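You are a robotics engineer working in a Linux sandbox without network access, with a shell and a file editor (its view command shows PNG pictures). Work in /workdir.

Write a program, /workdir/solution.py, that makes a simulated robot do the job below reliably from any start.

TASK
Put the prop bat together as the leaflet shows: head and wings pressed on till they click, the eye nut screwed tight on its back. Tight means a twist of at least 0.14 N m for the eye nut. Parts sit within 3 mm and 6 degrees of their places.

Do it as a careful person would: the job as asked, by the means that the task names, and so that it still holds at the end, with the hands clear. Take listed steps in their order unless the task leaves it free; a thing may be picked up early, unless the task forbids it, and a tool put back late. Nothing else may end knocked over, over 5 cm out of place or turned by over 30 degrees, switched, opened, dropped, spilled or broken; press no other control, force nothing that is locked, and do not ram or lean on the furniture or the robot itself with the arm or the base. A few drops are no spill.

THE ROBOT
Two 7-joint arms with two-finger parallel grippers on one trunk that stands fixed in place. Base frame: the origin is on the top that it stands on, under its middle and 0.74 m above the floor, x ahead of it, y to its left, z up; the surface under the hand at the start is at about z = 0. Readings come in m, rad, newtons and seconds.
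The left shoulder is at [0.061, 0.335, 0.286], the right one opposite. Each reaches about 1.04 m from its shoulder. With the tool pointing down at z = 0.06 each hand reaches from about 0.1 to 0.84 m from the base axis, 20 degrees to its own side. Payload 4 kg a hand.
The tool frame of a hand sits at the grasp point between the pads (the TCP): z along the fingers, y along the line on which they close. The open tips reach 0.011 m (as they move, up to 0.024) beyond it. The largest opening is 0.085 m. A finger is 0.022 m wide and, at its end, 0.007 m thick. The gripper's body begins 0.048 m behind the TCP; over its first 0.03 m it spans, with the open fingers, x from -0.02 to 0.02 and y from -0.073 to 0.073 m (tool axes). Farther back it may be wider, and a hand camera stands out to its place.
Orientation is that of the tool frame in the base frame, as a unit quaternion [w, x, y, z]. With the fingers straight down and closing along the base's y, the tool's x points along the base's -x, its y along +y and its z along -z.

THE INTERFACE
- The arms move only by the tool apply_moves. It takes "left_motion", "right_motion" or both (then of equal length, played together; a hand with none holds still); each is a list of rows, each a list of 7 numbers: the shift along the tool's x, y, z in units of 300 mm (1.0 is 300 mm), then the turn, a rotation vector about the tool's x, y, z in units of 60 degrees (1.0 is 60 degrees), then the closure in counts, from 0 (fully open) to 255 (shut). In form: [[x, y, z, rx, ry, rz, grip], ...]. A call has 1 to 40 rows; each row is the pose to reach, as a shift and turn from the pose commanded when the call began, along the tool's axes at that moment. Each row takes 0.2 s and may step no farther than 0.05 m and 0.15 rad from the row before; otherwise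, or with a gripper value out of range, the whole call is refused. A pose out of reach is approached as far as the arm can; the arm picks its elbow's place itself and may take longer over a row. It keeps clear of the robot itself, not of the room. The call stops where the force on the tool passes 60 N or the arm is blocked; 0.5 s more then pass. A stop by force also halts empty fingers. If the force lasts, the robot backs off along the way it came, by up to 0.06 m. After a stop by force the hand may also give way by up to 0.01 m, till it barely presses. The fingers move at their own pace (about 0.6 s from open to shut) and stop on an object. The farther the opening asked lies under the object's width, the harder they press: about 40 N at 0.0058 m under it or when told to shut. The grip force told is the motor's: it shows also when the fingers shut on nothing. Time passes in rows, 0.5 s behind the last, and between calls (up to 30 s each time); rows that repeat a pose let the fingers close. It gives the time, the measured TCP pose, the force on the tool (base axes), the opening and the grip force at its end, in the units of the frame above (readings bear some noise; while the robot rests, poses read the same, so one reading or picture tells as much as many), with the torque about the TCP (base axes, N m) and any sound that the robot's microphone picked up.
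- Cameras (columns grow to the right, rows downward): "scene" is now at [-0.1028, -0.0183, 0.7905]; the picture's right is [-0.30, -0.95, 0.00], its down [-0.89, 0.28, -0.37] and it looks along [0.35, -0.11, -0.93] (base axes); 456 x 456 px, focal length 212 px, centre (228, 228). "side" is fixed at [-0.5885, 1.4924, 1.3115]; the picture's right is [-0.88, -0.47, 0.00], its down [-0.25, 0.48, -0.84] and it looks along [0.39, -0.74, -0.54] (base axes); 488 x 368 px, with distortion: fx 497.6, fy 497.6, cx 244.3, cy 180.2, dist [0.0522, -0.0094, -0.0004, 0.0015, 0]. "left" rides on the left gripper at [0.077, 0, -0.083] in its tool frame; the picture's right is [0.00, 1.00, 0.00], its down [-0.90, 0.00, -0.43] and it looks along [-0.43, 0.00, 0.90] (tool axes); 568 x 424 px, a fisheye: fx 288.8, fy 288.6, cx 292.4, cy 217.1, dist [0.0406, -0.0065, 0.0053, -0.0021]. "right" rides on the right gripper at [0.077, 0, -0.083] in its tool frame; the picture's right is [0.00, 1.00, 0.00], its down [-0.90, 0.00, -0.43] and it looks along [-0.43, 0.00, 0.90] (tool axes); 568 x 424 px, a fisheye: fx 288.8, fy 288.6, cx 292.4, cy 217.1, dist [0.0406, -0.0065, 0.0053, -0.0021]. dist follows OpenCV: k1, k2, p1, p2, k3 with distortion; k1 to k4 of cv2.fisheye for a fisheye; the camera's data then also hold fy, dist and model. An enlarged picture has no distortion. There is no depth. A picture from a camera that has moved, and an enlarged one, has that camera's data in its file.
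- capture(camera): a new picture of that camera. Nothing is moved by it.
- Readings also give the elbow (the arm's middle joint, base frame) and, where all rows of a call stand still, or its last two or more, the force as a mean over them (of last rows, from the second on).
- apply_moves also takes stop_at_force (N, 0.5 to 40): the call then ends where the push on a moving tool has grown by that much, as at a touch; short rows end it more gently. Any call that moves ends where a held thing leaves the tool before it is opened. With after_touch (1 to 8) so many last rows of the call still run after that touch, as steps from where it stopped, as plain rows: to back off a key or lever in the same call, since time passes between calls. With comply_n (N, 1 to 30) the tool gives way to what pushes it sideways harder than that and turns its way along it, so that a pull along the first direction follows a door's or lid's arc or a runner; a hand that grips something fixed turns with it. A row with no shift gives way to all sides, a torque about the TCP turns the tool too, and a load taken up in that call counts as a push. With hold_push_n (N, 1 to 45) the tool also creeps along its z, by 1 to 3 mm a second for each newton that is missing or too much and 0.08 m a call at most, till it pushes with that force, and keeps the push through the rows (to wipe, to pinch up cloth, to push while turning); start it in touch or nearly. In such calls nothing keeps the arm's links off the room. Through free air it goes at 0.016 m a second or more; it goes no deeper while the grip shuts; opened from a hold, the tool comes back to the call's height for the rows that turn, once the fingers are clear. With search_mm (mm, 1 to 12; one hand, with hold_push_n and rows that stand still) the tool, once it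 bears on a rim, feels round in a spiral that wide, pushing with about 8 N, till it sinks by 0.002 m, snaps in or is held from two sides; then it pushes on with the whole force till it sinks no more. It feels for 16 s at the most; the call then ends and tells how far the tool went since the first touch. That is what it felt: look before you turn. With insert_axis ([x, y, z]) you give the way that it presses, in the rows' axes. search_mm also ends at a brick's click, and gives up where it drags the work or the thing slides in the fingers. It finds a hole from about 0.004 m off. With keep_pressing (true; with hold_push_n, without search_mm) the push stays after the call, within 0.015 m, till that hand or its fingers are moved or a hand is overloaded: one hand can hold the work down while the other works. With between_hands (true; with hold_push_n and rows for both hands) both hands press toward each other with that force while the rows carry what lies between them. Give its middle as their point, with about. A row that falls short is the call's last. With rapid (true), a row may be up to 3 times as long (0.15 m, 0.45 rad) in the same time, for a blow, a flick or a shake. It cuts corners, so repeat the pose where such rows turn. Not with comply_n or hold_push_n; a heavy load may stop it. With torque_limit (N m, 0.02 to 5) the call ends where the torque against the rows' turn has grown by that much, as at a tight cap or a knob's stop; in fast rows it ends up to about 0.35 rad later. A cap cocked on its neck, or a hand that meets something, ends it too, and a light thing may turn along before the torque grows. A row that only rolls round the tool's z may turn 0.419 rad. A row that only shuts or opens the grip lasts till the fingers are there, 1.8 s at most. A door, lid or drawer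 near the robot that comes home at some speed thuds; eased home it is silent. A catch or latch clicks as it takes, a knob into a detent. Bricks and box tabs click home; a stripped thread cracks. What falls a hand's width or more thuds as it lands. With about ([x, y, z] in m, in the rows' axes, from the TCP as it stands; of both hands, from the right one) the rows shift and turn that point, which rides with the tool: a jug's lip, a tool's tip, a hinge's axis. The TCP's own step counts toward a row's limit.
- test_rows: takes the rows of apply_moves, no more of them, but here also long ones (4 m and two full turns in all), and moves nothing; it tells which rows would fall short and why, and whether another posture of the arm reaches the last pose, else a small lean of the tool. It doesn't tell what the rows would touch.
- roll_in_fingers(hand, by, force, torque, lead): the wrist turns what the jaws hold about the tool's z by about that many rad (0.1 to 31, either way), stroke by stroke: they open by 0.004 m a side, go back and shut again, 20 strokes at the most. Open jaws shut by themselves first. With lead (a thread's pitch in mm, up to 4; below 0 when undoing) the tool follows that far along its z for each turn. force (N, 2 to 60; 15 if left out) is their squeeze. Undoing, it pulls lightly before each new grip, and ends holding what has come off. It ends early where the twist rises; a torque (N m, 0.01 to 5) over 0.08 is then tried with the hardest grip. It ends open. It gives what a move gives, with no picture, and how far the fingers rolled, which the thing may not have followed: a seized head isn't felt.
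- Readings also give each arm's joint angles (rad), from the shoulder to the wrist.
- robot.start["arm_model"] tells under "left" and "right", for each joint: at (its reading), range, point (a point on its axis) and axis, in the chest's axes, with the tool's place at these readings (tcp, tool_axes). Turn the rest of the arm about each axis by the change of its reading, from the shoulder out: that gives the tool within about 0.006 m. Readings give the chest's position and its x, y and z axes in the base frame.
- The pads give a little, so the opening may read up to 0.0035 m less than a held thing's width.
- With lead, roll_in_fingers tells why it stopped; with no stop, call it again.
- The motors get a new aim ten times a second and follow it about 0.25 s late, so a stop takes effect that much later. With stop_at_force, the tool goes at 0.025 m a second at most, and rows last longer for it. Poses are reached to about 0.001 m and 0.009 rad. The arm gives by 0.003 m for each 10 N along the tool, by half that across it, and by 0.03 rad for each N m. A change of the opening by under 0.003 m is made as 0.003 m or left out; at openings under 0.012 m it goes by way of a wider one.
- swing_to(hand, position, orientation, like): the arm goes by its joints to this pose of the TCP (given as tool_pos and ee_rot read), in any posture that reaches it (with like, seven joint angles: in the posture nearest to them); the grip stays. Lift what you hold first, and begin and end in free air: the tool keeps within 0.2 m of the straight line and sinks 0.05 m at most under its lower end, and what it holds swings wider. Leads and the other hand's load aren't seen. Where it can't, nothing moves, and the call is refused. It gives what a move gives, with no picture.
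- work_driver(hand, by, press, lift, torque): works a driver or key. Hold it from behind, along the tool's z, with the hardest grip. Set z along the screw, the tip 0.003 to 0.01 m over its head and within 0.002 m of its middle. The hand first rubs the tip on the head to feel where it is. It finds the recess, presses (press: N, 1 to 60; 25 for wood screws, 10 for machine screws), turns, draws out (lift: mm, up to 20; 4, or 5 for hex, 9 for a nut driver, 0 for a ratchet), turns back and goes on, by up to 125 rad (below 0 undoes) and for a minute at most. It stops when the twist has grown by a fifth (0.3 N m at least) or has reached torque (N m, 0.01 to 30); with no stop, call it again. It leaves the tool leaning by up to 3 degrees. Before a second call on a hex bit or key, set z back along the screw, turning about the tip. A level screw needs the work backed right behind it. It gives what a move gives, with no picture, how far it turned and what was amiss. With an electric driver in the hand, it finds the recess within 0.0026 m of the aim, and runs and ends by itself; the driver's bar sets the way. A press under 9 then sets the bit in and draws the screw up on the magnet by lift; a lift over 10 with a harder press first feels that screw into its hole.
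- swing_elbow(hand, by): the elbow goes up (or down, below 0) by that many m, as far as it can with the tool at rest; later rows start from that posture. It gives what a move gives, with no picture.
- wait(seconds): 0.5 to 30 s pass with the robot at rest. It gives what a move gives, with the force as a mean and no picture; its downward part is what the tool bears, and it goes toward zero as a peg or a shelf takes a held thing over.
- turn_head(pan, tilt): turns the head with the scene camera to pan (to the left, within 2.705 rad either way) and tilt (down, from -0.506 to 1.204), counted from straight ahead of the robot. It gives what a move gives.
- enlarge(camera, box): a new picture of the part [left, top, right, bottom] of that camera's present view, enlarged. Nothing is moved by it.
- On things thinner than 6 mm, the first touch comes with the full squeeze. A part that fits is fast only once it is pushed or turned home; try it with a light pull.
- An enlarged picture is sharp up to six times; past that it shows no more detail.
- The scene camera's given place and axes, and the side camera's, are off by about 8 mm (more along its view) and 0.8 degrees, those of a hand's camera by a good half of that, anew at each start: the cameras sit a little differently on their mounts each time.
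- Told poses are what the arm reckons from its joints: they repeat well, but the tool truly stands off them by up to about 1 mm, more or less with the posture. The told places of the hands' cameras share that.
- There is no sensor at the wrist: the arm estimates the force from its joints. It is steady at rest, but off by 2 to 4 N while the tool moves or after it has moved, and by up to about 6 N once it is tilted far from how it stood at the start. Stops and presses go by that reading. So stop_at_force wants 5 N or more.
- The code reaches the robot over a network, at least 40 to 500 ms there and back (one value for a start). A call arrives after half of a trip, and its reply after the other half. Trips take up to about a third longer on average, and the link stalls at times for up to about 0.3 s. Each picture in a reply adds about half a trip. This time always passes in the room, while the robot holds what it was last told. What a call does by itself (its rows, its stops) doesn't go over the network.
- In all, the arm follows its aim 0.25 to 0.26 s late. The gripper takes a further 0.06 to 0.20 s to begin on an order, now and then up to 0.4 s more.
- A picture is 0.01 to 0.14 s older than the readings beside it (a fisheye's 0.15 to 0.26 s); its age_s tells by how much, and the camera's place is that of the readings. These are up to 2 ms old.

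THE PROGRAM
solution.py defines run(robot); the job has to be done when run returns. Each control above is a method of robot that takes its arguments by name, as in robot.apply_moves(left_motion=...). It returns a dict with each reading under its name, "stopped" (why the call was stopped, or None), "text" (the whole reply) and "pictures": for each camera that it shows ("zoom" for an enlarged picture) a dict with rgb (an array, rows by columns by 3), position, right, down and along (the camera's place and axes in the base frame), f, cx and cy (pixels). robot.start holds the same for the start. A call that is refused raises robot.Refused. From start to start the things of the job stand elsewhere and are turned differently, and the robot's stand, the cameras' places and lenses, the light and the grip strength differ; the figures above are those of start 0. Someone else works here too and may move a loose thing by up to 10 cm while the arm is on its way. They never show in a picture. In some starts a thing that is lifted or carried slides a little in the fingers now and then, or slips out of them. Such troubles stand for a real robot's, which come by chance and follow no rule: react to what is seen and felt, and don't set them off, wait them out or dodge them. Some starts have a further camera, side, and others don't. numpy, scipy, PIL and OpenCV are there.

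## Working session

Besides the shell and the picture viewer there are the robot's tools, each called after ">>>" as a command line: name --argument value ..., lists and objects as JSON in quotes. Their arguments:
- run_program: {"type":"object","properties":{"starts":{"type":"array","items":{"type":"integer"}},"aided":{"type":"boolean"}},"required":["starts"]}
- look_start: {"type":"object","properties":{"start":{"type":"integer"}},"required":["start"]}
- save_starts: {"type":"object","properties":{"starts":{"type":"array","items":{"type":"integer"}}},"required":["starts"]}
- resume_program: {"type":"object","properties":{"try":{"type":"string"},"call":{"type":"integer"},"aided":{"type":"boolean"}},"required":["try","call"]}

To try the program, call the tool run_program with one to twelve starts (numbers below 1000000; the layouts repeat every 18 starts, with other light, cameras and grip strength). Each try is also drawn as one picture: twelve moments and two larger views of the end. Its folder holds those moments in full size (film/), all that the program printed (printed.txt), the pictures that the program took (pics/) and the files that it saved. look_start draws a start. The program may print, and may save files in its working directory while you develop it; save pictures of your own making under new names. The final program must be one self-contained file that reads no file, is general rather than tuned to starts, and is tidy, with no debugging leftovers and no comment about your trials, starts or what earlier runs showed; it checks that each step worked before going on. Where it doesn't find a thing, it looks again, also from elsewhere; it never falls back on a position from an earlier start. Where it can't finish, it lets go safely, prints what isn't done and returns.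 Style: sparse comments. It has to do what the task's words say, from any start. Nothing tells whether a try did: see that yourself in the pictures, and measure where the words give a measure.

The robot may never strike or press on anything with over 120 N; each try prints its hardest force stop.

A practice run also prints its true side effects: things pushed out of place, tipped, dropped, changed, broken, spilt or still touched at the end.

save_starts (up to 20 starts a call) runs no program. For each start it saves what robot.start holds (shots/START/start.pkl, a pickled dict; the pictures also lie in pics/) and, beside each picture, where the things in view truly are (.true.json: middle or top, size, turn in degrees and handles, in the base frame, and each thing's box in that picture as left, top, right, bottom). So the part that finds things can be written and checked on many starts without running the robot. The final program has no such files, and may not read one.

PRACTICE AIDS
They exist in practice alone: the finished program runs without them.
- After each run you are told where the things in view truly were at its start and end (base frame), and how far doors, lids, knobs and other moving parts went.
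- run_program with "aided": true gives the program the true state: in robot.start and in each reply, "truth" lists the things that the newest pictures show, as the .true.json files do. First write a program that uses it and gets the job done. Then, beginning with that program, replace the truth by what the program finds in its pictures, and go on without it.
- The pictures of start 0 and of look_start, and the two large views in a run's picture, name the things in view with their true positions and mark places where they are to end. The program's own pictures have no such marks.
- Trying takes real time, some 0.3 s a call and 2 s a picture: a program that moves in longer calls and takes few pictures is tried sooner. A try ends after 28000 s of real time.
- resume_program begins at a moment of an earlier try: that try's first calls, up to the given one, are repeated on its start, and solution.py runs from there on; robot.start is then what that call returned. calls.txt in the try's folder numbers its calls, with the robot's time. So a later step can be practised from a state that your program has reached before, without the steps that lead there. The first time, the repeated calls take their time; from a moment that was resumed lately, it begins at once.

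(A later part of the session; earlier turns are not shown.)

```bash
cd /workdir; ls; ls src dev; wc -l src/*.py; cat dev/build.sh; cat src/h_job.py
```

```text
__pycache__
dev
pics
runs
shots
solution.py
src
start0
dev:
base.py
bias.py
build.sh
comp.py
d1.py
drift.py
e1.py
e10.py
e11.py
e12.py
e2.py
e3.py
e4.py
e5.py
e6.py
e7.py
e8.py
e9.py
ed.py
fitgeo.py
fv.py
geo.pkl
geo.py
he.pkl
ih.py
kin.py
layouts.py
lg.py
maps.pkl
ns.py
nuts.py
pl.py
pr.py
press.py
probe.py
rec.py
res.py
ring.py
seat.py
sheet.py
sm.py
t1.py
t10.py
t11.py
t12.py
t13.py
t14.py
t15.py
t16.py
t17.py
t18.py
t19.py
t2.py
t20.py
t21.py
t3.py
t4.py
t5.py
t6.py
t7.py
t8.py
t9.py
tr.sh
trace.py
tw.py
x1.py
x_res.py
x_reseat.py
x_test1.py
x_test2.py

src:
a_math.py
b_shapes.py
c_vision.py
d_room.py
e_arm.py
f_parts.py
g_plan.py
h_job.py
   82 src/a_math.py
  129 src/b_shapes.py
  235 src/c_vision.py
   78 src/d_room.py
  285 src/e_arm.py
  118 src/f_parts.py
  191 src/g_plan.py
  565 src/h_job.py
 1683 total
#!/bin/bash
cd /workdir
if [ "$1" = final ]; then cat src/*.py > solution.py; else cat src/*.py dev/trace.py > solution.py; fi
python -m py_compile solution.py && wc -l solution.py


# ---------------------------------------------------------------- the job

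PEG = 9 * MM
THREAD, PITCH, TURN = 5.5 * MM, 1 * MM, 2 * np.pi
PRESS, PLAY, SLID, ASKEW = 3 * MM, 12 * DEG, 20 * DEG, 3.5 * DEG
STATIONS = [(1, -0.2), (1, 0.05), (1, -0.45), (1, -0.7), (0, -0.2), (0, 0.05), (0, 0.3), (0, 0.55)]


class Job:
    def __init__(self, robot):
        self.arms = [Arm(robot, side) for side in ('left', 'right')]
        self.parts = make_parts()
        self.body, self.nut = self.parts[0], self.parts[-1]
        self.planner = Planner(self.arms, self.parts)
        self.tight, self.turned, self.near, self.views = False, 0.0, -0.2, []

    def bring(self, arm, goal):
        """Brings the empty hand to a pose, with the other arm out of the way."""
        obstacles = self.planner.obstacles()
        self.arms[arm is self.arms[0]].park(obstacles)
        arm.swing(goal if goal[2, 3] > arm.HIGH - MM else arm.above(goal), obstacles)
        if arm.count:
            arm.grip(arm.OPEN)
        if goal[2, 3] < arm.HIGH - MM:
            arm.travel(goal, obstacles)

    # Finding

    def apart_from(self, picture, *parts):
        for other in self.parts:
            if self.planner.where(other) is not None and other not in parts:
                picture = picture.without(other.shape, self.planner.where(other))
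        return picture

    def group(self, part):
        return self.planner.bat() if part is self.body else [part]

    def sought(self, picture, part):
        """The picture with all other known things masked, and the shape to look for in it."""
        return self.apart_from(picture, *self.group(part)), self.bat_shape() if part is self.body else part.shape

    def examine(self, arm, part, guess):
        """Looks closely at where a loose part should lie. Gives its pose there and how well the picture shows it."""
        points = (self.bat_shape() if part is self.body else part.shape).points
        picture, shape = self.sought(arm.look(carry(guess, points), 0.02), part)
        best = part.match(picture, shape, guess, arm.tint)
        twin = part.twin
        if twin and not twin.mounted and best.pose[2, 2] < 0 and best.merit > part.likeness:
            face_up = twin.laid(best.pose @ pose(turn=(np.pi, 0, 0)))
            if twin.match(picture, twin.shape, face_up, arm.tint).merit > best.merit:
                return Find(best.pose, 0.0)
        return best

    def overview(self, arm):
        view = arm.capture()
        if arm.tint is None:
            arm.tint = np.median(warmth(view)[20:220, 200:400])
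        view.ground = bare_table(view, arm.tint)
        return view

    def pick_out(self, arm, view, part, places, effort):
        """Searches the view round these places and examines the likeliest finds on the open table.
        The most effort also takes in what the map holds for clutter, where a find has to be beyond doubt."""
        def in_clutter(T):
            return self.planner.heights[cell_of(shape.centre(T))] > 0

        picture, shape = self.sought(view, part)
        rests = part.rests if effort else part.rests[:part.usual]
        found = [likeliest(search(picture, shape, rests, place, 0.12)) for place in places]
        found = [f for f in found if f.merit > (0.6, 0.6, 0.45)[effort]]
        guesses = [f.pose for f in sorted(found, key=lambda f: part.dismissals(f.pose) - f.merit)]
        for guess in [T for T in guesses if not in_clutter(T)][:2] + [T for T in guesses if in_clutter(T)][:effort // 2]:
            if part.unsure():
                place, merit = self.examine(arm, part, guess)
                if part.dismissals(place):
                    merit = min(merit, part.likeness + 0.001 * merit)
                if merit > max(part.likeness + 0.22 * in_clutter(guess), 0 if part.pose is None else part.merit):
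                    part.pose, part.merit = place, merit
                    if in_clutter(guess):
                        self.chart([part])

    def bat_shape(self):
        hulls = [h / MM for h in self.body.shape.hulls]
        added = [carry(p.seat, h) / MM for p in self.parts if p.mounted and p.push for h in p.shape.hulls]
        return Shape(hulls[:self.body.shape.shown] + added, pale=hulls[self.body.shape.shown:])

    def scan(self, station, effort=0):
        """Takes a picture from above the table and looks in it for the parts whose place is in doubt."""
        arm, y = self.arms[station[0]], station[1]
        side = np.sign(arm.shoulder[1])
        try:
            self.bring(arm, flat((0.36, 0.36, 0.27)[effort], y, side * np.pi / 2, arm.HIGH) @ FINGERS_DOWN)
        except Setback as setback:
            print(setback)
            return None
        if not arm.calibrated:
            arm.calibrate()
        view = self.overview(arm)
        tiles = [np.array([a, y - side * b, 0]) for a in (0.13, 0.36, 0.55)[:2 + effort] for b in (-0.06, 0.15)]
        for part in self.parts:
            if part.unsure() and not part.mounted:
                self.pick_out(arm, view, part, tiles, effort)
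        return view

    def find_missing(self, parts):
        """Looks from one station after another, then from a second row of them. True if all are found."""
        for effort in (1, 2):
            if all(part.pose is not None for part in parts):
                break
            for other in self.parts[:1] if effort == 1 else self.parts:
                other.merit = min(other.merit, other.likeness)  # it may have been moved, too
            for station in sorted(STATIONS, key=lambda s: abs(s[1] + 0.1 * s[0] - 0.05 - self.near)):
                self.scan(station, effort)
                if all(part.pose is not None and not part.dismissals(part.pose) for part in parts):
                    break
        return all(part.pose is not None for part in parts)

    def lose(self, part):
        self.near = part.pose[1, 3]
        part.dismiss()

    def survey(self):
        for arm in self.arms:
            arm.rise(self.planner.obstacles())
        views = [view for view in map(self.scan, STATIONS) if view]
        self.find_missing(self.parts)
        self.views = views
        self.chart([part for part in self.parts if part.pose is not None])

    def chart(self, parts):
        """Maps the table from the views of the survey, leaving out these parts."""
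        for view in self.views:
            for part in parts:
                view.ground |= view.without(part.shape, part.pose, 10 * MM).hidden & ~view.hidden
        if self.views:
            self.planner.map(*carve(self.views))

    # Handling

    def approach(self, arm, part, goal):
        """Brings the hand to where it sees the part, close to the goal, and finds the part anew."""
        hover = raised(goal, HOVER)
        upright = flat(*part.shape.centre(part.pose)[:2], yaw_of(hover @ link(2, np.pi / 2)) + np.pi / 2) @ FINGERS_DOWN
        choice = [hover] + [raised(upright, z) @ pose((-x, 0, 0)) for z in (0.1, 0.15, 0.22) for x in (0.03, -0.02)]
        self.bring(arm, self.viewpoint(arm, choice, self.planner.obstacles(), part.shape, part.pose))
        seen = self.examine(arm, part, part.pose)
        in_place = norm(part.shape.centre(seen.pose) - part.shape.centre(part.pose)) < 3 * MM
        faint = 0.15 * (in_place and part.merit >= part.likeness and not part.shape.dark)  # grey metal on grey
        if seen.merit < part.likeness - faint:
            self.lose(part)
            raise Setback(f'the {part.name} is not where it was')
        part.pose, part.merit = seen

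    def take(self, part, arm, grasp):
        """Picks the part up, unless it turns out to lie otherwise than planned for."""
        planned = part.pose
        self.approach(arm, part, planned @ grasp.pose)
        goal = part.pose @ grasp.pose
        shift, turn = apart(planned @ grasp.pose, goal)
        if shift > 12 * MM or turn > 15 * DEG:
            return False
        lowest = carry(goal, pad_points(grasp.width))[:, 2].min()
        arm.grip(grasp.opening)
        arm.travel(backed_off(goal, 0.04), self.planner.obstacles([part]))
        arm.move(backed_off(goal, 0.005), 0.01, stop_at_force=15)
        arm.settle(backed_off(goal, 0.005))
        if lowest < 1.5 * MM:
            arm.move(raised(goal, 0.5 * MM - lowest))
            stretch = (tip_reach(arm.gap) - tip_reach(grasp.width)) * goal[2, 2]
            goal = raised(arm.touch_down(7 * MM), stretch + 0.3 * MM)
        arm.move(goal)
        self.close_on(arm, part, grasp)
        held = inv(arm.pose) @ part.pose
        part.held = pose((0, -(held @ grasp.pose)[1, 3], 0)) @ held
        return True

    def close_on(self, arm, part, grasp):
        arm.grip(0)
        if abs(arm.gap - grasp.width) > 3.5 * MM + 0.05 * grasp.width:
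            self.let_go(arm, grasp)
            raise Setback(f'the {part.name} was not gripped well')

    def drag(self, part, arm, tool, shift):
        """Pulls the part a little way along the table under the shut fingers."""
        planned = part.shape.centre(part.pose)
        self.approach(arm, part, tool)
        height = carry(part.pose, part.shape.points)[:, 2].max() + 5 * MM
        arm.grip(0)
        arm.travel(pose(np.r_[part.shape.centre(part.pose)[:2], height] - planned) @ tool, self.planner.obstacles([part]))
        arm.touch_down(height)
        for step in (-2 * MM * UP, shift, 0.04 * UP):
            arm.nudge(step)
        part.pose = pose(shift / 2) @ part.pose

    def let_go(self, arm, grasp):
        arm.grip(grasp.opening)
        arm.move(backed_off(arm.pose, 0.05))

    def look_in_hand(self, arm, part, turns=(0, 15, -15, 30, -30, 50, -50, 70, -70)):
        """Finds where the part sits in the fingers now, if need be turned by these angles between the pads."""
        tool = arm.pose
        picture = self.apart_from(arm.look(carry(tool @ part.held, part.rim)), *self.group(part))
        pivot = tool @ pose((0, 0, tip_reach(arm.gap) - 5 * MM))

        def better(found, turn, doubt, widths):
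            guess = pivot @ pose(turn=(0, turn * DEG, 0)) @ inv(pivot) @ tool @ part.held
            other = fit([(picture, part.shape)], guess, doubt, widths, pivot)
            return other if other.matched > found.matched + 0.1 else found

        best = better(better(Fit(None, 0, 0), 0, part.play, FINE), 0, part.play, USUAL)
        for turn in turns:
            if best.matched < 0.75:
                best = better(best, turn, (5, 0.3, 5, 2, 10, 2), WIDE)
        if best.matched > 0.6:
            part.held = inv(tool) @ best.pose

    def carry_to(self, arm, part, goal):
        if carry(arm.pose @ part.held, part.rim)[:, 2].min() < 0.015:
            arm.move(raised(arm.pose, 0.01 if part is self.body else 0.025))
        group = self.group(part)
        rim = np.vstack([carry(other.seat, other.rim) for other in group]) if part is self.body else part.rim
        arm.travel(goal, self.planner.obstacles(group), carry(part.held, rim))

    def turn_over(self, arm, part, grasp, target):
        path = list(target @ grasp.swivel)
        self.carry_to(arm, part, raised(path[0], 0.02))
        arm.move(path[0])
        part.pose, part.held = target, inv(path[-1]) @ target
        arm.follow(path[1:])
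        self.let_go(arm, grasp)

    def set_down(self, arm, part, grasp, target):
        self.carry_to(arm, part, raised(target @ inv(part.held), 0.012 if part is self.body else 0.03))
        before = part.held
        self.look_in_hand(arm, part)
        if apart(before, part.held)[1] > SLID:
            target = part.laid(target @ inv(before) @ part.held)
        goal = target @ inv(part.held)
        goal = raised(goal, max(0, MM - carry(goal, pad_points(grasp.width))[:, 2].min()))
        try:
            arm.move(raised(goal, 0.006), stop_at_force=12)
            arm.settle(raised(goal, 0.006))
            arm.move(raised(goal, -0.5 * MM), 0.003)
        except Setback as setback:
            print(setback)
        part.pose = target
        self.let_go(arm, grasp)

    def viewpoint(self, arm, choice, obstacles, shape, place, load=None):
        """The tool pose from which the shape shows best, and with it the part that the hand holds."""
        def merit(T):
            gap = arm.gap if load else arm.OPEN
            picture = Picture(arm.lens, T @ arm.camera).without(fingers(gap), T)
            cost = 2 * apart(T, choice[0])[0] + 0.5 * arm.strain(T) + obstacles.hand_cost(T, gap)
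            if not load:
                return 4 * in_view(picture, shape, place) - cost
            carried = load.shape, T @ load.held
            seen = min(in_view(self.apart_from(picture, self.body, load).without(*carried), shape, place), 0.6)
            return 2 * (seen + in_view(picture.without(shape, place), *carried)) - cost - obstacles.cost(
                carried[1], load.rim, 10 * MM)

        return max(choice, key=merit)

    def fit_bat(self, picture, guess):
        """Finds the whole bat near the guess, then goes by the body alone: the parts on it have some play."""
        doubt = (10, 10, 0.3, 0.2, 0.2, 10)
        whole = best_fit(picture, self.bat_shape(), guess, doubt, WIDE)
        for part in self.parts[1:]:
            if part.mounted:
                picture = picture.without(part.shape, whole.pose @ part.seat)
        body = fit([(picture, self.body.shape)], raised(whole.pose, -whole.pose[2, 3]), doubt, CLOSE)
        if whole.matched < 0.45 or max(whole.matched, body.matched) < 0.7:
            self.body.doubted = True
            raise Setback('the bat is not where it was')
        self.body.pose = body.pose if body.matched > 0.7 and body.seen > 0.15 else whole.pose

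    def line_up(self, arm, part, grasp, seat):
        """Holds the part just over its peg or stud. Gives the tool pose at which it will be home."""
        def home():
            return seats(part, self.body.pose)[seat] @ inv(part.held)

        choice = [raised(home() @ pose((x, y, 0)), 0.06) for x in (0, -0.06, 0.06) for y in (0, -0.06, 0.06)]
        self.carry_to(arm, part, self.viewpoint(
            arm, choice, self.planner.obstacles([part]), self.body.shape, self.body.pose, part))
        self.look_in_hand(arm, part)
        if apart(part.held, inv(grasp.pose))[1] > SLID:
            raise Setback(f'the {part.name} has turned in the fingers')
        picture = arm.look(carry(self.body.pose, self.bat_shape().points)).without(part.shape, arm.pose @ part.held)
        self.fit_bat(self.apart_from(picture, part, *self.planner.bat()), self.body.pose)
        arm.move(raised(home(), 0.05))
        arm.move(raised(home(), PEG + 4 * MM), stop_at_force=15)
        arm.settle(raised(home(), PEG + 4 * MM))
        return home()

    def slip_on(self, arm, home):
        """Dabs round the peg till the socket slides halfway onto it. Gives the position commanded then, or None."""
        def dab(offset):
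            arm.settle(pose(offset) @ raised(home, PEG + 4 * MM))
            aim = np.r_[arm.pose[:2, 3], home[2, 3] + PEG / 2]
            arm.nudge(aim - arm.pose[:3, 3])
            return aim

        lattice = sorted(box(range(-2, 3), range(-2, 3), [0]), key=lambda p: norm(p * [1.1, 1, 0]))[:21]
        offsets, left = 1.4 * MM * np.array(lattice) @ self.body.pose[:3, :3].T, []
        for offset in offsets:
            aim = dab(offset)
            left.append(arm.pose[2, 3] - aim[2])
            if left[-1] < 2.6 * MM:
                return aim
            arm.nudge((left[-1] + 4 * MM) * UP)
        return dab(offsets[np.argmin(left)]) if min(left) < np.median(left) - MM else None

    def press_on(self, arm, part, grasp):
        arm.clicked, wedged, felt = False, False, np.eye(4)
        for attempt in range(5):
            if wedged:
                arm.settle(raised(self.body.pose @ part.seat @ grasp.pose, 3 * MM))
                self.close_on(arm, part, grasp)
                aim = arm.pose[:3, 3]
            else:
                home = felt @ self.line_up(arm, part, grasp, 0)
                idle, aim = arm.reading('force')[2], self.slip_on(arm, home)
                if aim is not None and attempt < 2:
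                    self.look_in_hand(arm, part, turns=())
                    socket, seat = arm.pose @ part.held, self.body.pose @ part.seat
                    if apart(socket, seat)[1] > ASKEW:  # it would stay so once it clicks
                        aim, felt = None, flat(*(socket - seat)[:2, 3], 0)
            if aim is not None:
                arm.press(aim, part.push, 0.022)
            if arm.clicked:
                part.mounted = True
                return self.let_go(arm, grasp)
            arm.nudge(0.025 * UP)
            wedged = arm.reading('force')[2] < idle - 5  # the bat's weight hangs on the part
            if wedged:
                arm.nudge(-0.025 * UP)
                arm.grip(grasp.opening)
        raise Setback(f'the {part.name} did not click')

    def twist(self, arm, held, angle):
        """Turns the hand clockwise about the nut. Gives the angle by which the whole bat turned along."""
        axis, stud = flat(*(arm.pose @ held)[:2, 3], 0), self.body.pose @ self.nut.seat
        angles = np.linspace(0, angle, int(angle / 0.12) + 2)
        arm.follow([axis @ flat(0, 0, -a, -PITCH * a / TURN) @ inv(axis) @ arm.pose for a in [*angles[1:], angle]])
        picture, bat = self.sought(arm.capture(), self.body)
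        for along in np.arange(0, angle + DEG, 5 * DEG):
            found = fit([(picture, bat)], stud @ flat(0, 0, -along) @ inv(self.nut.seat), (3, 3, 0.5, 0.2, 0.2, 10),
                        WIDE, stud)
            if found.matched > 0.6:
                along, self.body.pose = wrap(yaw_of(stud) - yaw_of(found.pose)), found.pose
                self.turned += angle - along
                return along
        self.body.doubted = True
        raise Setback('the bat is not where it was')

    def on_stud(self, heading):
        """The nut's pose after the turns made so far."""
        x, y, z = (self.body.pose @ self.nut.seat)[:3, 3]
        return flat(x, y, heading, z + max(THREAD - PITCH * self.turned / TURN, 0))

    def screw_on(self, arm, grasp, seat):
        home = self.line_up(arm, self.nut, grasp, seat)
        held = self.nut.held
        arm.move(raised(home, THREAD + 2 * MM))
        arm.touch_down(6 * MM)
        self.nut.mounted, self.turned = True, 0.0
        arm.nudge(-PRESS * UP)
        self.twist(arm, held, TURN / 4)
        arm.nudge(PRESS * UP)
        if not arm.held_fast():
            self.nut.mounted = False
            arm.move(raised(arm.pose, 0.03))
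            raise Setback('the thread of the eye nut did not catch')
        self.tighten(arm, grasp, yaw_of(home @ held), TURN / 4)

    def tighten(self, arm, grasp, heading, left=TURN / 2):
        """Half a turn at a time from this heading. Slack fingers, which do not drag the bat about, spin the nut down;
        the last turn is made gripping and pressing."""
        held = inv(grasp.pose)
        for _ in range(18):
            if self.turned < (THREAD / PITCH - 0.3) * TURN:
                arm.grip(grasp.width + 5 * MM)
                self.twist(arm, held, left + PLAY)
                self.turned -= PLAY
            elif self.draw_tight(arm, grasp):
                self.tight = True
                return self.let_go(arm, grasp)
            arm.grip(0.04)
            back = [self.on_stud(heading - angle) @ grasp.pose for angle in np.linspace(TURN / 2, 0, 5)]
            arm.follow(paced([arm.pose, *back[1:]], 0.01, 0.14))
            arm.settle(back[-1])
            left = TURN / 2
        raise Setback('the eye nut did not come tight')

    def draw_tight(self, arm, grasp):
        """Pressed down, the bat stays put against about twice the twist asked for: the nut is tight once it turns along."""
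        arm.grip(0)
        if abs(arm.gap - grasp.width) > 2.5 * MM:
            raise Setback('the eye nut does not sit on the stud')
        arm.nudge(-PRESS * UP)
        follows = [0.0]
        while len(follows) <= 18 and sum(follows[-2:]) < 13 * DEG:
            follows.append(self.twist(arm, inv(grasp.pose), 10 * DEG))
        arm.nudge(PRESS * UP)
        return sum(follows[-2:]) >= 13 * DEG

    def view_bat(self):
        """Brings the handier arm over the bat and finds it anew. Gives the picture, or None if it is gone."""
        obstacles, stud = self.planner.obstacles(), (self.body.pose @ self.nut.seat)[:3, 3]
        choice = [flat(*stud[:2], yaw_of(self.body.pose) + yaw, z) @ FINGERS_DOWN @ pose((-0.04, 0, 0))
                  for z in (0.2, 0.26) for yaw in (np.pi, 0, np.pi / 2, -np.pi / 2)]
        arm = min(self.arms, key=lambda a: min(a.strain(T) for T in choice) + 0.5 * a.parked)
        self.bring(arm, self.viewpoint(arm, choice, obstacles, self.bat_shape(), self.body.pose))
        picture = self.sought(arm.look(carry(self.body.pose, self.bat_shape().points)), self.body)[0]
        self.fit_bat(picture, self.body.pose)
        return picture

    def nut_heading(self, picture):
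        """How the nut stands on the stud, or None if it is not there."""
        found = max((fit([(picture, self.nut.shape)], self.on_stud(heading), (1, 1, 1.5, 0.2, 0.2, 10), CLOSE)
                     for heading in np.arange(0, 180, 12) * DEG), key=lambda f: f.matched)
        return yaw_of(found.pose) if found.matched > 0.55 else None

    def go_on_tightening(self):
        nut = self.nut
        heading = self.nut_heading(self.view_bat())
        if heading is None:
            nut.mounted, nut.pose = False, None
            raise Setback('the eye nut is not on the stud')
        costs = mount_costs(self.arms, nut, self.body.pose, self.planner.obstacles(self.planner.bat()))
        off = wrap(2 * (heading - np.array([yaw_of(T) for T in seats(nut, self.body.pose)]))) / 2
        seat, k, g = np.unravel_index((np.minimum(costs, 50) + 100 * abs(off)[:, None, None] ** 2).argmin(), costs.shape)
        arm, grasp, heading = self.arms[k], nut.grasps[g], yaw_of(seats(nut, self.body.pose)[seat]) + off[seat]
        goal = self.on_stud(heading) @ grasp.pose
        self.bring(arm, raised(goal, HOVER))
        arm.grip(0.04)
        try:
            arm.move(goal, stop_at_force=15)
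            self.tighten(arm, grasp, heading)
        except Setback:
            self.let_go(arm, grasp)
            raise

    def step(self, move):
        """Carries out a planned move. After a setback, its grasp is less favoured and the hand is emptied."""
        part, arm, grasp = move[:3]
        source = None
        try:
            if not self.take(part, arm, grasp):
                return
            source, part.remedies = arm.pose, 0
            if grasp.swivel is not None and move.place[2, 2] > 0:
                self.turn_over(arm, part, grasp, move.place)
            elif move.seat is None:
                self.set_down(arm, part, grasp, move.place)
            elif part.push:
                self.press_on(arm, part, grasp)
            else:
                self.screw_on(arm, grasp, move.seat)
        except Exception:
            part.mishaps[self.arms.index(arm), [other is grasp for other in part.grasps]] += 1
            if source is not None:
                self.empty_hand(arm, part, grasp, source)
            raise

    def empty_hand(self, arm, part, grasp, source):
        """After a setback: what the hand still holds goes back to where it came from, or else straight down."""
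        if not part.mounted and arm.holding():
            try:
                return self.set_down(arm, part, grasp, part.laid(source @ part.held))
            except Setback:
                if arm.holding():
                    height = carry(arm.pose @ part.held, part.rim)[:, 2].min()
                    arm.apply(arm.rows(paced([arm.pose, raised(arm.pose, -height)], 0.02, 0.1)), stop_at_force=8)
        if not part.mounted:
            part.pose, self.near = None, arm.pose[1, 3]
        self.let_go(arm, grasp)

    def done(self, part):
        return part.mounted and (self.tight or part is not self.nut)

    def free(self, part, ahead):
        """Tries one remedy after another for a part that is not to be found or reached. False once none is left."""
        part.remedies += 1
        move = self.planner.body_move(part) if part.remedies <= 3 else None
        if move:
            self.step(move)
        elif ahead or part.pose is None:
            return False
        elif part.grasps[0].opening > part.grasps[0].width + 6 * MM:
            part.grasps = [grasp._replace(opening=grasp.width + 5 * MM) for grasp in part.grasps]
        elif not part.dismissals(part.pose):
            self.lose(part)
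        elif part.remedies % 2 and (way := self.planner.drag_move(part)):
            self.drag(part, *way)
        else:
            self.planner.trim(part)
        return part.remedies < 9

    def advance(self, part, ahead):
        """Does the next thing that the part needs, first making room for the bat. False if nothing is left to do."""
        if self.tight:
            self.view_bat()
        if not (part.mounted or self.find_missing([part])):
            return self.free(part, ahead)
        move = self.planner.body_move()
        if move is None and part.mounted:
            if self.done(part):
                return False
            self.go_on_tightening()
            return True
        move = move or self.planner.next_move(part, ahead)
        if move is None:
            return self.free(part, ahead)
        if ahead and move.seat is not None:
            return False
        self.step(move)
        return True

    def work_on(self, part, ahead=False):
        """Fits the part, or with `ahead` only lays it ready."""
        part.remedies = 0
        for _ in range(30):
            if self.body.doubted:
                self.body.doubted = False
                self.lose(self.body)
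            try:
                if not self.find_missing([self.body]) or not self.advance(part, ahead):
                    return
            except Setback as setback:
                print(setback)

    def assemble(self):
        self.survey()
        for part in self.parts[1:]:
            self.work_on(part, ahead=True)
        for part in self.parts[1:]:
            self.work_on(part)
            if not self.done(part):
                return

    def clear_hands(self):
        for arm in self.arms:
            try:
                arm.park(self.planner.obstacles())
            except Setback as setback:
                print(setback)


def backed_off(T, distance):
    """The pose from which the fingers come to T: up, within the plane of the pads."""
    return pose(distance * unit(UP - T[2, 1] * T[:3, 1])) @ T


def run(robot):
    job = Job(robot)
    try:
        job.assemble()
    except Exception as trouble:
        print('Stopped:', repr(trouble))
    job.clear_hands()
    undone = [part.name for part in job.parts[1:] if not job.done(part)]
    print('Not done: ' + ', '.join(undone) if undone else 'The bat is assembled.')
```

```bash
cd /workdir; cat src/e_arm.py src/f_parts.py
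```

```text
# ---------------------------------------------------------------- arms

def link(axis, angle, length=0.0):
    """Poses that turn about y (1) or z (2) and then go along the new z."""
    i, j = (axis + 1) % 3, (axis + 2) % 3
    T = np.broadcast_to(np.eye(4), np.shape(angle) + (4, 4)).copy()
    T[..., i, i] = T[..., j, j] = np.cos(angle)
    T[..., j, i], T[..., i, j] = np.sin(angle), -np.sin(angle)
    T[..., :3, 3] = T[..., :3, 2] * length
    return T


def paced(path, stride, swing):
    """Picks poses from a dense path, at most `stride` and `swing` apart."""
    effort = np.cumsum([0] + [max(np.divide(apart(a, b), (stride, swing))) + 1e-9 for a, b in zip(path, path[1:])])
    count = int(np.ceil(effort[-1]))
    places = np.interp(np.arange(1, count + 1) * effort[-1] / count, effort, np.arange(len(path)))
    return [blend(path[int(k)], path[min(int(k) + 1, len(path) - 1)], k % 1) for k in places]


class Arm:
    UPPER, FORE, HAND = 0.421, 0.314, 0.3095
    HIGH, OPEN = 0.36, 0.085
    YIELD = 0.8e-3  # rad per N m at each joint
    # Points of the hand and wrist, and how far each has to stay from the axis of an arm's base.
    BULK = np.array([[0, 0, -310, 122], [0, 0, -200, 118], [90, 0, -110, 75], [0, 60, -70, 82], [0, -60, -70, 82]]) * MM

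    def __init__(self, robot, side):
        model = robot.start['arm_model'][side]
        self.robot, self.side, self.state = robot, side, robot.start
        self.shoulder = np.r_[model['point'][0][:2], 0] + robot.start['chest position']
        self.sense = np.sign(model['axis'][0][2])
        self.lens = robot.start['pictures'][side]
        self.camera = inv(self.pose) @ camera_of(self.lens)
        self.count, self.tint, self.parked, self.calibrated, self.clicked = 0, None, False, False, False

    @property
    def pose(self):
        w, x, y, z = self.reading('ee_rot')
        return pose(self.reading('tool_pos'), Rotation.from_quat([x, y, z, w]).as_rotvec())

    @property
    def gap(self):
        return float(self.reading('finger_gap'))

    def reading(self, name):
        return np.array(self.state[f'{self.side}_{name}'])

    # The postures meant here have the elbow straight above the arm: the third joint stays at zero.

    def joints(self, T):
        d = T[..., :3, 3] - self.HAND * T[..., :3, 2] - self.shoulder
        bend = np.arccos((((d ** 2).sum(-1) - self.UPPER ** 2 - self.FORE ** 2) / (2 * self.UPPER * self.FORE)).clip(-1, 1))
        swivel = np.arctan2(d[..., 1], d[..., 0])
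        lean = np.arctan2(norm(d[..., :2], axis=-1), d[..., 2]) - np.arctan2(
            self.FORE * np.sin(bend), self.UPPER + self.FORE * np.cos(bend))
        M = link(1, -lean - bend) @ link(2, -swivel) @ T
        return np.stack([swivel, lean, 0 * lean, bend, -np.arctan2(M[..., 1, 2], M[..., 0, 2]),
                         np.arccos(M[..., 2, 2].clip(-1, 1)), np.arctan2(M[..., 2, 1], M[..., 2, 0])], -1)

    def forward(self, q):
        return (pose(self.shoulder) @ link(2, q[..., 0]) @ link(1, q[..., 1], self.UPPER) @ link(1, q[..., 3], self.FORE)
                @ link(2, -q[..., 4]) @ link(1, q[..., 5], self.HAND) @ link(2, np.pi - q[..., 6]))

    def roll(self):
        """The last joint's angle that the present pose would have, counted on from the one it has."""
        actual = self.sense * self.reading('joint angles')[6]
        return actual + wrap(self.joints(self.pose)[6] - actual)

    def strain(self, T):
        """0 for easy poses, up to 1 near the ends of the joints or the other arm's base, infinite beyond."""
        q = self.joints(T)
        aside = norm((carry(T, self.BULK[:, :3]) - self.shoulder * [1, -1, 1])[..., :2], axis=-1) - self.BULK[:, 3]
        room = np.min([2.1 - abs(q[..., 0]), q[..., 1] + 0.6, (q[..., 3] - 0.4) * 0.6, (2.5 - q[..., 3]) * 1.5,
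                       2.7 - abs(q[..., 4]), q[..., 5] - 0.15, 2.0 - q[..., 5], 2.9 - abs(q[..., 6]),
                       aside.min(-1) * 10], 0)
        return np.where(room > 0, (1 - room / 0.5).clip(0) ** 2, np.inf)

    def give(self):
        """How far the springy joints let the tool stray sideways for each newton with which it presses down."""
        tool, along, elbow = self.pose[:3, 3], self.pose[:3, 2], self.reading('elbow')
        wrist = tool - self.HAND * along
        links, pivots = [UP, elbow - self.shoulder, wrist - elbow, along], [self.shoulder, elbow, wrist]
        levers = np.array([np.cross(axis / (norm(axis) + 1e-9), tool - pivot)
                           for a, b, pivot in zip(links, links[1:], pivots) for axis in (np.cross(a, b), b)])
        return self.YIELD * levers[:, 2] @ levers * [1, 1, 0]

    def rows(self, path):
        steps = inv(self.pose) @ np.array(path)
        return [[*shift, *turn, self.count] for shift, turn in
                zip((steps[:, :3, 3] / 0.3).tolist(), (turn_of(steps) / (60 * DEG)).tolist())]

    def act(self, control, **arguments):
        try:
            self.state = control(**arguments)
        except self.robot.Refused as refusal:
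            raise Setback(f'the {self.side} arm refused: {refusal}') from None
        self.parked = False
        self.clicked |= 'snap' in self.state['text']
        return self.state

    def apply(self, rows, **options):
        return self.act(self.robot.apply_moves, **{f'{self.side}_motion': rows}, **options)

    def follow(self, poses, **options):
        for k in range(0, len(poses), 18):
            reply = self.apply(self.rows(poses[k:k + 18] + poses[k:k + 18][-1:]), **options)
            if reply['stopped'] or 'out of reach' in reply['text']:
                raise Setback(f'the {self.side} arm was held up')

    def move(self, goal, stride=0.02, **options):
        self.follow(paced([self.pose, goal], stride, 0.1), **options)

    def settle(self, goal):
        for _ in range(4):
            shift, turn = apart(self.pose, goal)
            if shift < 0.4 * MM and turn < 0.6 * DEG:
                return
            self.move(goal)

    def nudge(self, shift):
        """Shifts the commanded pose, which in contact is not the measured one."""
        count = int(norm(shift) / (2.1 * MM)) + 1
        poses = [pose(np.multiply(shift, k / count)) @ self.pose for k in [*range(1, count + 1), count, count]]
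        self.apply(self.rows(poses))

    def wait(self):
        self.apply([[0.0] * 6 + [self.count]] * 3)

    def holding(self):
        self.wait()
        return self.count == 255 and self.gap > 3 * MM

    def touch_down(self, reach, step=MM, force=3.5):
        """Sinks step by step until the tool bears on something, then eases off. Gives the pose at the touch."""
        self.wait()
        idle, asked = self.reading('force')[2], self.pose[2, 3]
        for _ in range(int(reach / step)):
            self.nudge(-step * UP)
            asked -= step
            if self.reading('force')[2] - idle > force:
                break
        touch = self.pose
        self.nudge(UP * max(touch[2, 3] - asked, 0.1 * MM))
        return touch

    def press(self, aim, force, reach):
        """Presses down from the commanded position `aim` till something clicks, and eases off again.
        The aim leans against the arm's give, which would wedge what is pressed in."""
        origin, lowest = self.pose[:3, 3], aim[2] - reach
        while not self.clicked and self.reading('force')[2] < force and aim[2] > lowest:
            aside = origin - self.give() * (self.reading('force')[2] + 2)
            goal = np.r_[aside[:2], aim[2] - 1.5 * MM]
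            self.nudge(goal - aim)
            aim = goal
        self.nudge(self.pose[:3, 3] - aim)

    def held_fast(self):
        """Tries with a light pull whether what the hand holds is fixed."""
        idle, steps, fast = self.reading('force')[2], 0, False
        while steps < 5 and not fast:
            self.nudge(1.2 * MM * UP)
            steps, fast = steps + 1, self.reading('force')[2] < idle - 5
        if fast:
            self.nudge(-1.2 * MM * steps * UP)
        return fast

    def grip(self, opening):
        self.count = int(np.clip(round((0.0852 - opening) / 0.000336), 0, 255)) if opening else 255
        for _ in range(2):
            self.apply([[0.0] * 6 + [self.count]])

    def can_follow(self, poses):
        rows = np.array(self.rows(poses[::-max(2, len(poses) // 30)][::-1]))
        for before, turn in zip(rows[:, 3:6], rows[1:, 3:6]):
            other_way = turn - 6 * turn / (norm(turn) + 1e-9)
            if norm(other_way - before) < norm(turn - before):
                turn[:] = other_way
        try:
            return 'every row is in reach' in self.robot.test_rows(**{f'{self.side}_motion': rows.tolist()})['text']
        except self.robot.Refused:
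            return False

    def ways(self, goal, obstacles, load=None):
        """Clear ways up, across and down to the goal, the lowest and straightest first."""
        start, roll, shares = self.pose, self.roll(), np.linspace(0, 1, 50)[:, None]
        found = []
        for level in (0.0, 0.07, 0.09, 0.12, 0.16, 0.21, 0.28, self.HIGH):
            ends = np.array([raised(T, max(0, level - T[2, 3])) for T in (start, goal)])
            a, b = self.joints(ends)
            a[6] = roll + wrap(a[6] - roll)
            direct = self.forward(a + shares * (b - a))
            miss = ends[:, :3, 3] - direct[[0, -1], :3, 3]
            direct[:, :3, 3] += miss[0] + shares * (miss[1] - miss[0])
            direct[:, 2, 3] = np.linspace(*ends[:, 2, 3], len(direct))
            for bow in ((0, 0), (0.08, 0), (0.16, 0), (-0.08, 0), (0.04, 0.1), (0.04, -0.1)):
                across = direct.copy()
                across[:, :2, 3] += np.sqrt(4 * shares * (1 - shares)) * bow
                cost = obstacles.hand_cost(across, self.gap)
                if load is not None:
                    cost += obstacles.cost(across, load, 10 * MM)
                cost = cost.max() + cost.mean() + 4 * level + 6 * norm(bow) + 20 * np.isinf(self.strain(across)).mean()
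                found.append((cost, np.concatenate([start[None], across, goal[None]])))
        return [path for cost, path in sorted(found, key=lambda f: f[0]) if np.isfinite(cost)]

    def travel(self, goal, obstacles, load=None):
        """Goes to the goal round the obstacles; `load` holds points of what is carried, in the tool frame."""
        for last_try in (False, True):
            for path in self.ways(goal, obstacles, load)[:6]:
                poses = paced(path, *((0.045, 0.13) if load is None else (0.03, 0.1)))
                if self.can_follow(poses):
                    return self.follow(poses)
            if not last_try:
                self.act(self.robot.swing_elbow, hand=self.side, by=0.3)
        raise Setback(f'the {self.side} arm found no way')

    def above(self, T, roll=None):
        """An easy pose, high over the table, from which T is reached directly."""
        q = self.joints(T)
        radius = np.clip(norm(T[:2, 3] - self.shoulder[:2]), 0.3, 0.5)
        roll = np.clip(q[6] if roll is None else roll, -2.7, 2.7)
        return flat(*self.shoulder[:2], q[0]) @ flat(radius, 0, roll, self.HIGH) @ FINGERS_DOWN

    def rise(self, obstacles):
        if self.pose[2, 3] < self.HIGH - 0.03:
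            try:
                self.travel(self.above(self.pose, self.roll()), obstacles)
            except Setback:
                self.apply(self.rows(paced([self.pose, raised(self.pose, self.HIGH - self.pose[2, 3])], 0.04, 0.1)))
        if self.pose[2, 3] < 0.2:
            raise Setback(f'the {self.side} arm could not rise')

    def swing(self, goal, obstacles):
        """Rises, then goes by the joints to a high pose and into the usual posture."""
        self.rise(obstacles)
        x, y, z, w = Rotation.from_matrix(goal[:3, :3]).as_quat().tolist()
        like = self.joints(goal) * [self.sense, 1, 1, 1, self.sense, 1, self.sense]
        try:
            self.act(self.robot.swing_to, hand=self.side, position=goal[:3, 3].tolist(), orientation=[w, x, y, z],
                     like=like.tolist())
        except Setback:
            self.travel(goal, obstacles)
        if apart(self.pose, goal)[0] > 0.03:
            raise Setback(f'the {self.side} arm could not swing over')

    def park(self, obstacles):
        if not self.parked:
            outward = flat(*self.shoulder[:2], 1.1 * np.sign(self.shoulder[1]))
            self.swing(outward @ pose((0.45, 0, 0.4)) @ FINGERS_DOWN, obstacles)
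            self.parked = True

    def capture(self):
        return self.picture(self.robot.capture(camera=self.side))

    def look(self, points, margin=0.012):
        """An enlarged picture of these points."""
        camera = self.pose @ self.camera
        uv = project(self.lens, camera, points)
        low, high = uv.min(0), uv.max(0)
        size = np.array(self.lens['rgb'].shape[1::-1])
        half = (high - low).max() / 2 + margin * self.lens['f'] / norm(points.mean(0) - camera[:3, 3])
        half = np.clip(half, 30, size.min() / 2)
        middle = np.clip((low + high) / 2, half, size - half)
        window = np.round(np.r_[middle - half, middle + half]).astype(int).tolist()
        return self.picture(self.robot.enlarge(camera=self.side, box=window))

    def picture(self, reply):
        data = next(iter(reply['pictures'].values()))
        return Picture(data, self.pose @ self.camera).without(fingers(self.gap), self.pose, 1.2 * MM)

    def calibrate(self):
        """Finds how the camera sits on its mount from the outlines of the finger pads."""
        sights = []
        for opening in (0.028, self.OPEN):
            self.grip(opening)
            shape = fingers(self.gap)
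            for pads in [shape.hulls[:2]] if opening < 0.05 else [shape.hulls[:1], shape.hulls[1:2]]:
                data = self.look(carry(self.pose, np.vstack(pads))).data
                sights.append((Picture(data, np.eye(4)), shape))
        found = fit(sights, inv(self.camera), (3, 3.5, 7, 0.3, 0.3, 0.05),
                    (14, 14, 10, 6, 4, 2.5, 1.5, 1, 0.6, 0.6, 0.4, 0.4), pivot=np.eye(4))
        if found.matched > 0.85:
            self.camera, self.calibrated = inv(found.pose), True


# ---------------------------------------------------------------- parts

def grasps(centre, closing, variants, width, opening, cost=0.0, mounts=(), up=UP):
    """Tool poses in a part's frame. A variant is a lean about the closing line (degrees), how far the tips go
    past the centre and how far the pads are set aside (mm). Those with a lean in `mounts` can fit the part."""
    closing = unit(closing)
    across = unit(np.cross(up, closing))
    up = np.cross(closing, across)
    for lean, depth, aside in variants:
        z = -(np.cos(lean * DEG) * up + np.sin(lean * DEG) * across)
        at = (centre + z * depth + aside * np.cross(closing, z)) * MM - z * tip_reach(width * MM)
        for y in (closing, -closing):
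            yield Grasp(frame(np.cross(y, z), y, z, at), width * MM, opening * MM, lean in mounts, cost)


def either_way(*variants):
    return [*variants, *((-lean, depth, -aside) for lean, depth, aside in variants if lean)]


class Part:
    """`ups` are the part's own directions that may point up as it lies on the table, the usual ones first.
    `push` is the most force (N) that pressing it on may take. On its back, a wing has the outline of its `twin`."""

    def __init__(self, name, shape, ups, usual, holds, seat=(0, 0, 0), push=0):
        self.name, self.shape, self.usual, self.grasps, self.push = name, shape, usual, holds, push
        self.seat = pose(np.multiply(seat, MM))
        self.rests = [self.laid(pose(turn=Rotation.align_vectors([UP], [up])[0].as_rotvec())) for up in ups]
        self.rim = shape.points[np.unique(np.round(shape.points / 0.012), axis=0, return_index=True)[1]]
        self.wobble = (0.3, 0.2, 6)[usual - 1]
        self.play = (1.5, 0.3, 1.5, 1.5, 5, 1.5) if shape.dark else (0.6, 0.3, 3, 0.5, 2, 0.5)
        self.likeness = 0.7 if shape.dark else 0.58
        self.twin = None
        self.pose, self.held, self.merit, self.mounted, self.doubted = None, None, 0.0, False, False
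        self.mishaps, self.dismissed, self.remedies = np.zeros((2, len(holds))), [], 0

    def match(self, picture, shape, guess, tint):
        """How the part lies near the guess, in whichever rest; if it is in none, it may lean on something."""
        def rated(found):
            merit = found.matched * (found.seen > 0.4) * spots_agree(picture, shape, found.pose)
            return Find(found.pose, merit if shape.dark else merit * stands_free(picture, shape, found.pose, tint))

        resting, leaning = (10, 10, 0.5, self.wobble, self.wobble, 15), (10, 10, 3, 10, 10, 15)
        best = rated(best_fit(picture, shape, guess, resting, WIDE))
        if best.merit < self.likeness + 0.15:
            found = search(picture, shape, self.rests, shape.centre(guess), 0.025)
            starts = [f.pose for f in found if f.merit > 0.7 * likeliest(found).merit] or [guess]
            best = likeliest([best, *(rated(fit([(picture, shape)], T, resting)) for T in starts)])
            if best.merit < self.likeness + 0.1 and self.name != 'body':
                other = likeliest([rated(fit([(picture, shape)], T, leaning, WIDE)) for T in [guess, *starts]])
                best = other if other.merit > max(best.merit, self.likeness) + 0.12 else best
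        return best

    def unsure(self):
        return self.pose is None or self.merit < self.likeness + 0.12 or bool(self.twin) and self.pose[2, 2] < 0

    def dismiss(self):
        self.dismissed.append(self.shape.centre(self.pose))
        self.pose = None

    def dismissals(self, T):
        """How often a find at this place has come to nothing."""
        return sum(norm(place - self.shape.centre(T)) < 0.012 for place in self.dismissed)

    def laid(self, T):
        """The pose raised or lowered till the part just lies on the table."""
        return raised(T, -carry(T, self.shape.points)[:, 2].min() if T[2, 2] < 0.999 else -T[2, 3])


def make_body():
    return Part('body', Shape(body_hulls(), pale=[rod((0, 0, 0), (0, 0, 12), 48, 24)]), [UP], 1,
                [*grasps((-15, 0, 58), (0, 1, 0), either_way((0, 7, 0), (22, 6, -1), (42, 5, -3)), 38.5, 47)])


def make_head():
    holds = [*grasps((5.5, 0, 21.3), (0.967, 0, -0.255),
                     either_way((0, 6, 0), (18, 6, 0), (36, 5, 0), (52, 5, 0), (70, 5, 0)), 37.4, 52, mounts=[0])]
    for angle, width in ((22, 34), (-22, 34), (45, 32), (-45, 32), (68, 31.5), (-68, 31.5), (90, 31.5)):
        closing = np.array([np.cos(angle * DEG), np.sin(angle * DEG), 0])
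        holds += grasps((1.9, 0, 21) + (width - 31.5) * closing, closing,
                        either_way((32, 4.5, 0), (52, 4.5, 0), (70, 4.5, 0), (92, 5, 0)), width, 52, 1 - abs(angle) / 180)
    for sign in (1, -1):  # from the socket to the ears, for a head that lies along a wall
        holds += grasps((0, -3.85 * sign, 24.6), (0, -0.42 * sign, 0.91), either_way((0, 6, 0), (25, 4, 0), (45, 3, 0)),
                        54, 64, 2, up=(0, sign, 0))
        holds += grasps((-1, 0, 24.6), UP, either_way((0, 7, 0), (35, 12, 0), (60, 14, 0)), 49.4, 60, 2, up=(sign, 0, 0))
    sides = [(0, 0.945, 0.326), (-0.39, 0.87, 0.29), (-0.55, 0.83, 0), (0.63, 0.76, 0.15)]
    ups = [UP, *((x, sign * y, z) for x, y, z in sides for sign in (1, -1)),
           (-0.76, 0, -0.65), (0.93, 0, -0.35), (1, 0, 0), (-0.72, 0, 0.69)]
    return Part('head', head_shape(), ups, 3, holds, (49, 0, 52), 30)


def make_wing(name, sign):
    closing, root, tip = np.array([sign, 0, 0]), np.array([0, -3 * sign, 7]), np.array([0, 135 * sign, 0])
    holds = grasps((0, sign, 9), closing, either_way((0, 3.5, 0), (22, 3, -2), (42, 3.5, -5)), 16, 32, mounts=[0, 22])
    holds = [g._replace(cost=0.3 * (g.pose[1, 0] * sign < 0) + 0.3 * abs(g.pose[1, 2])) for g in holds]
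    holds += grasps((0, 0, 12), (0, 1, 0), either_way((0, 2.5, 0), (22, 1.5, -5), (42, 2.5, -7)), 16, 32, cost=1.0)
    holds += grasps(root, closing, [(-180, 4, 2), (-155, 4, 1)], 16, 28)
    # A wing on its back is stood on its tip and let down, so that its root swivels in the fingers.
    path = np.array([raised(about(tip * MM, closing * (s - 1) * 63 * DEG) @ about(root * MM, closing * -s * 96 * DEG),
                            4 * MM * s) for s in np.linspace(0, 1, 17)])
    holds += [g._replace(swivel=path @ g.pose) for g in grasps(root, closing, [(-118, 3.6, -2.8)], 16, 28, cost=1.0)]
    shape = Shape(wing_hulls() if sign > 0 else mirrored(wing_hulls()))
    return Part(name, shape, [UP, (0.03, -0.1 * sign, -1)], 1, holds, (8, 31 * sign, 58), 45)


def make_nut():
    ring, lying = (0, 0, 21.5), (0, 0.978, -0.208)
    holds = [*grasps(ring, (1, 0, 0), [(57, 3.2, 8), (62, 3.2, 8), (80, 2.8, 6), (102, 4.6, 0), (130, 2.8, -7)], 28.9, 42),
             *grasps(ring, (0, 1, 0), either_way((0, 10.5, 0), (25, 7, 0)), 6, 25, mounts=[0]),
             *grasps((0, 0.3, 18), (0, 0.208, 0.978), either_way((0, 5, 0), (28, 3, -6)), 36, 50, 0.6, up=lying)]
    return Part('eye nut', Shape(nut_hulls(), dark=False), [lying, UP], 2, holds, (-12, 0, 77))


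def make_parts():
    left, right = make_wing('left wing', 1), make_wing('right wing', -1)
    left.twin, right.twin = right, left
    return make_body(), make_head(), left, right, make_nut()
```

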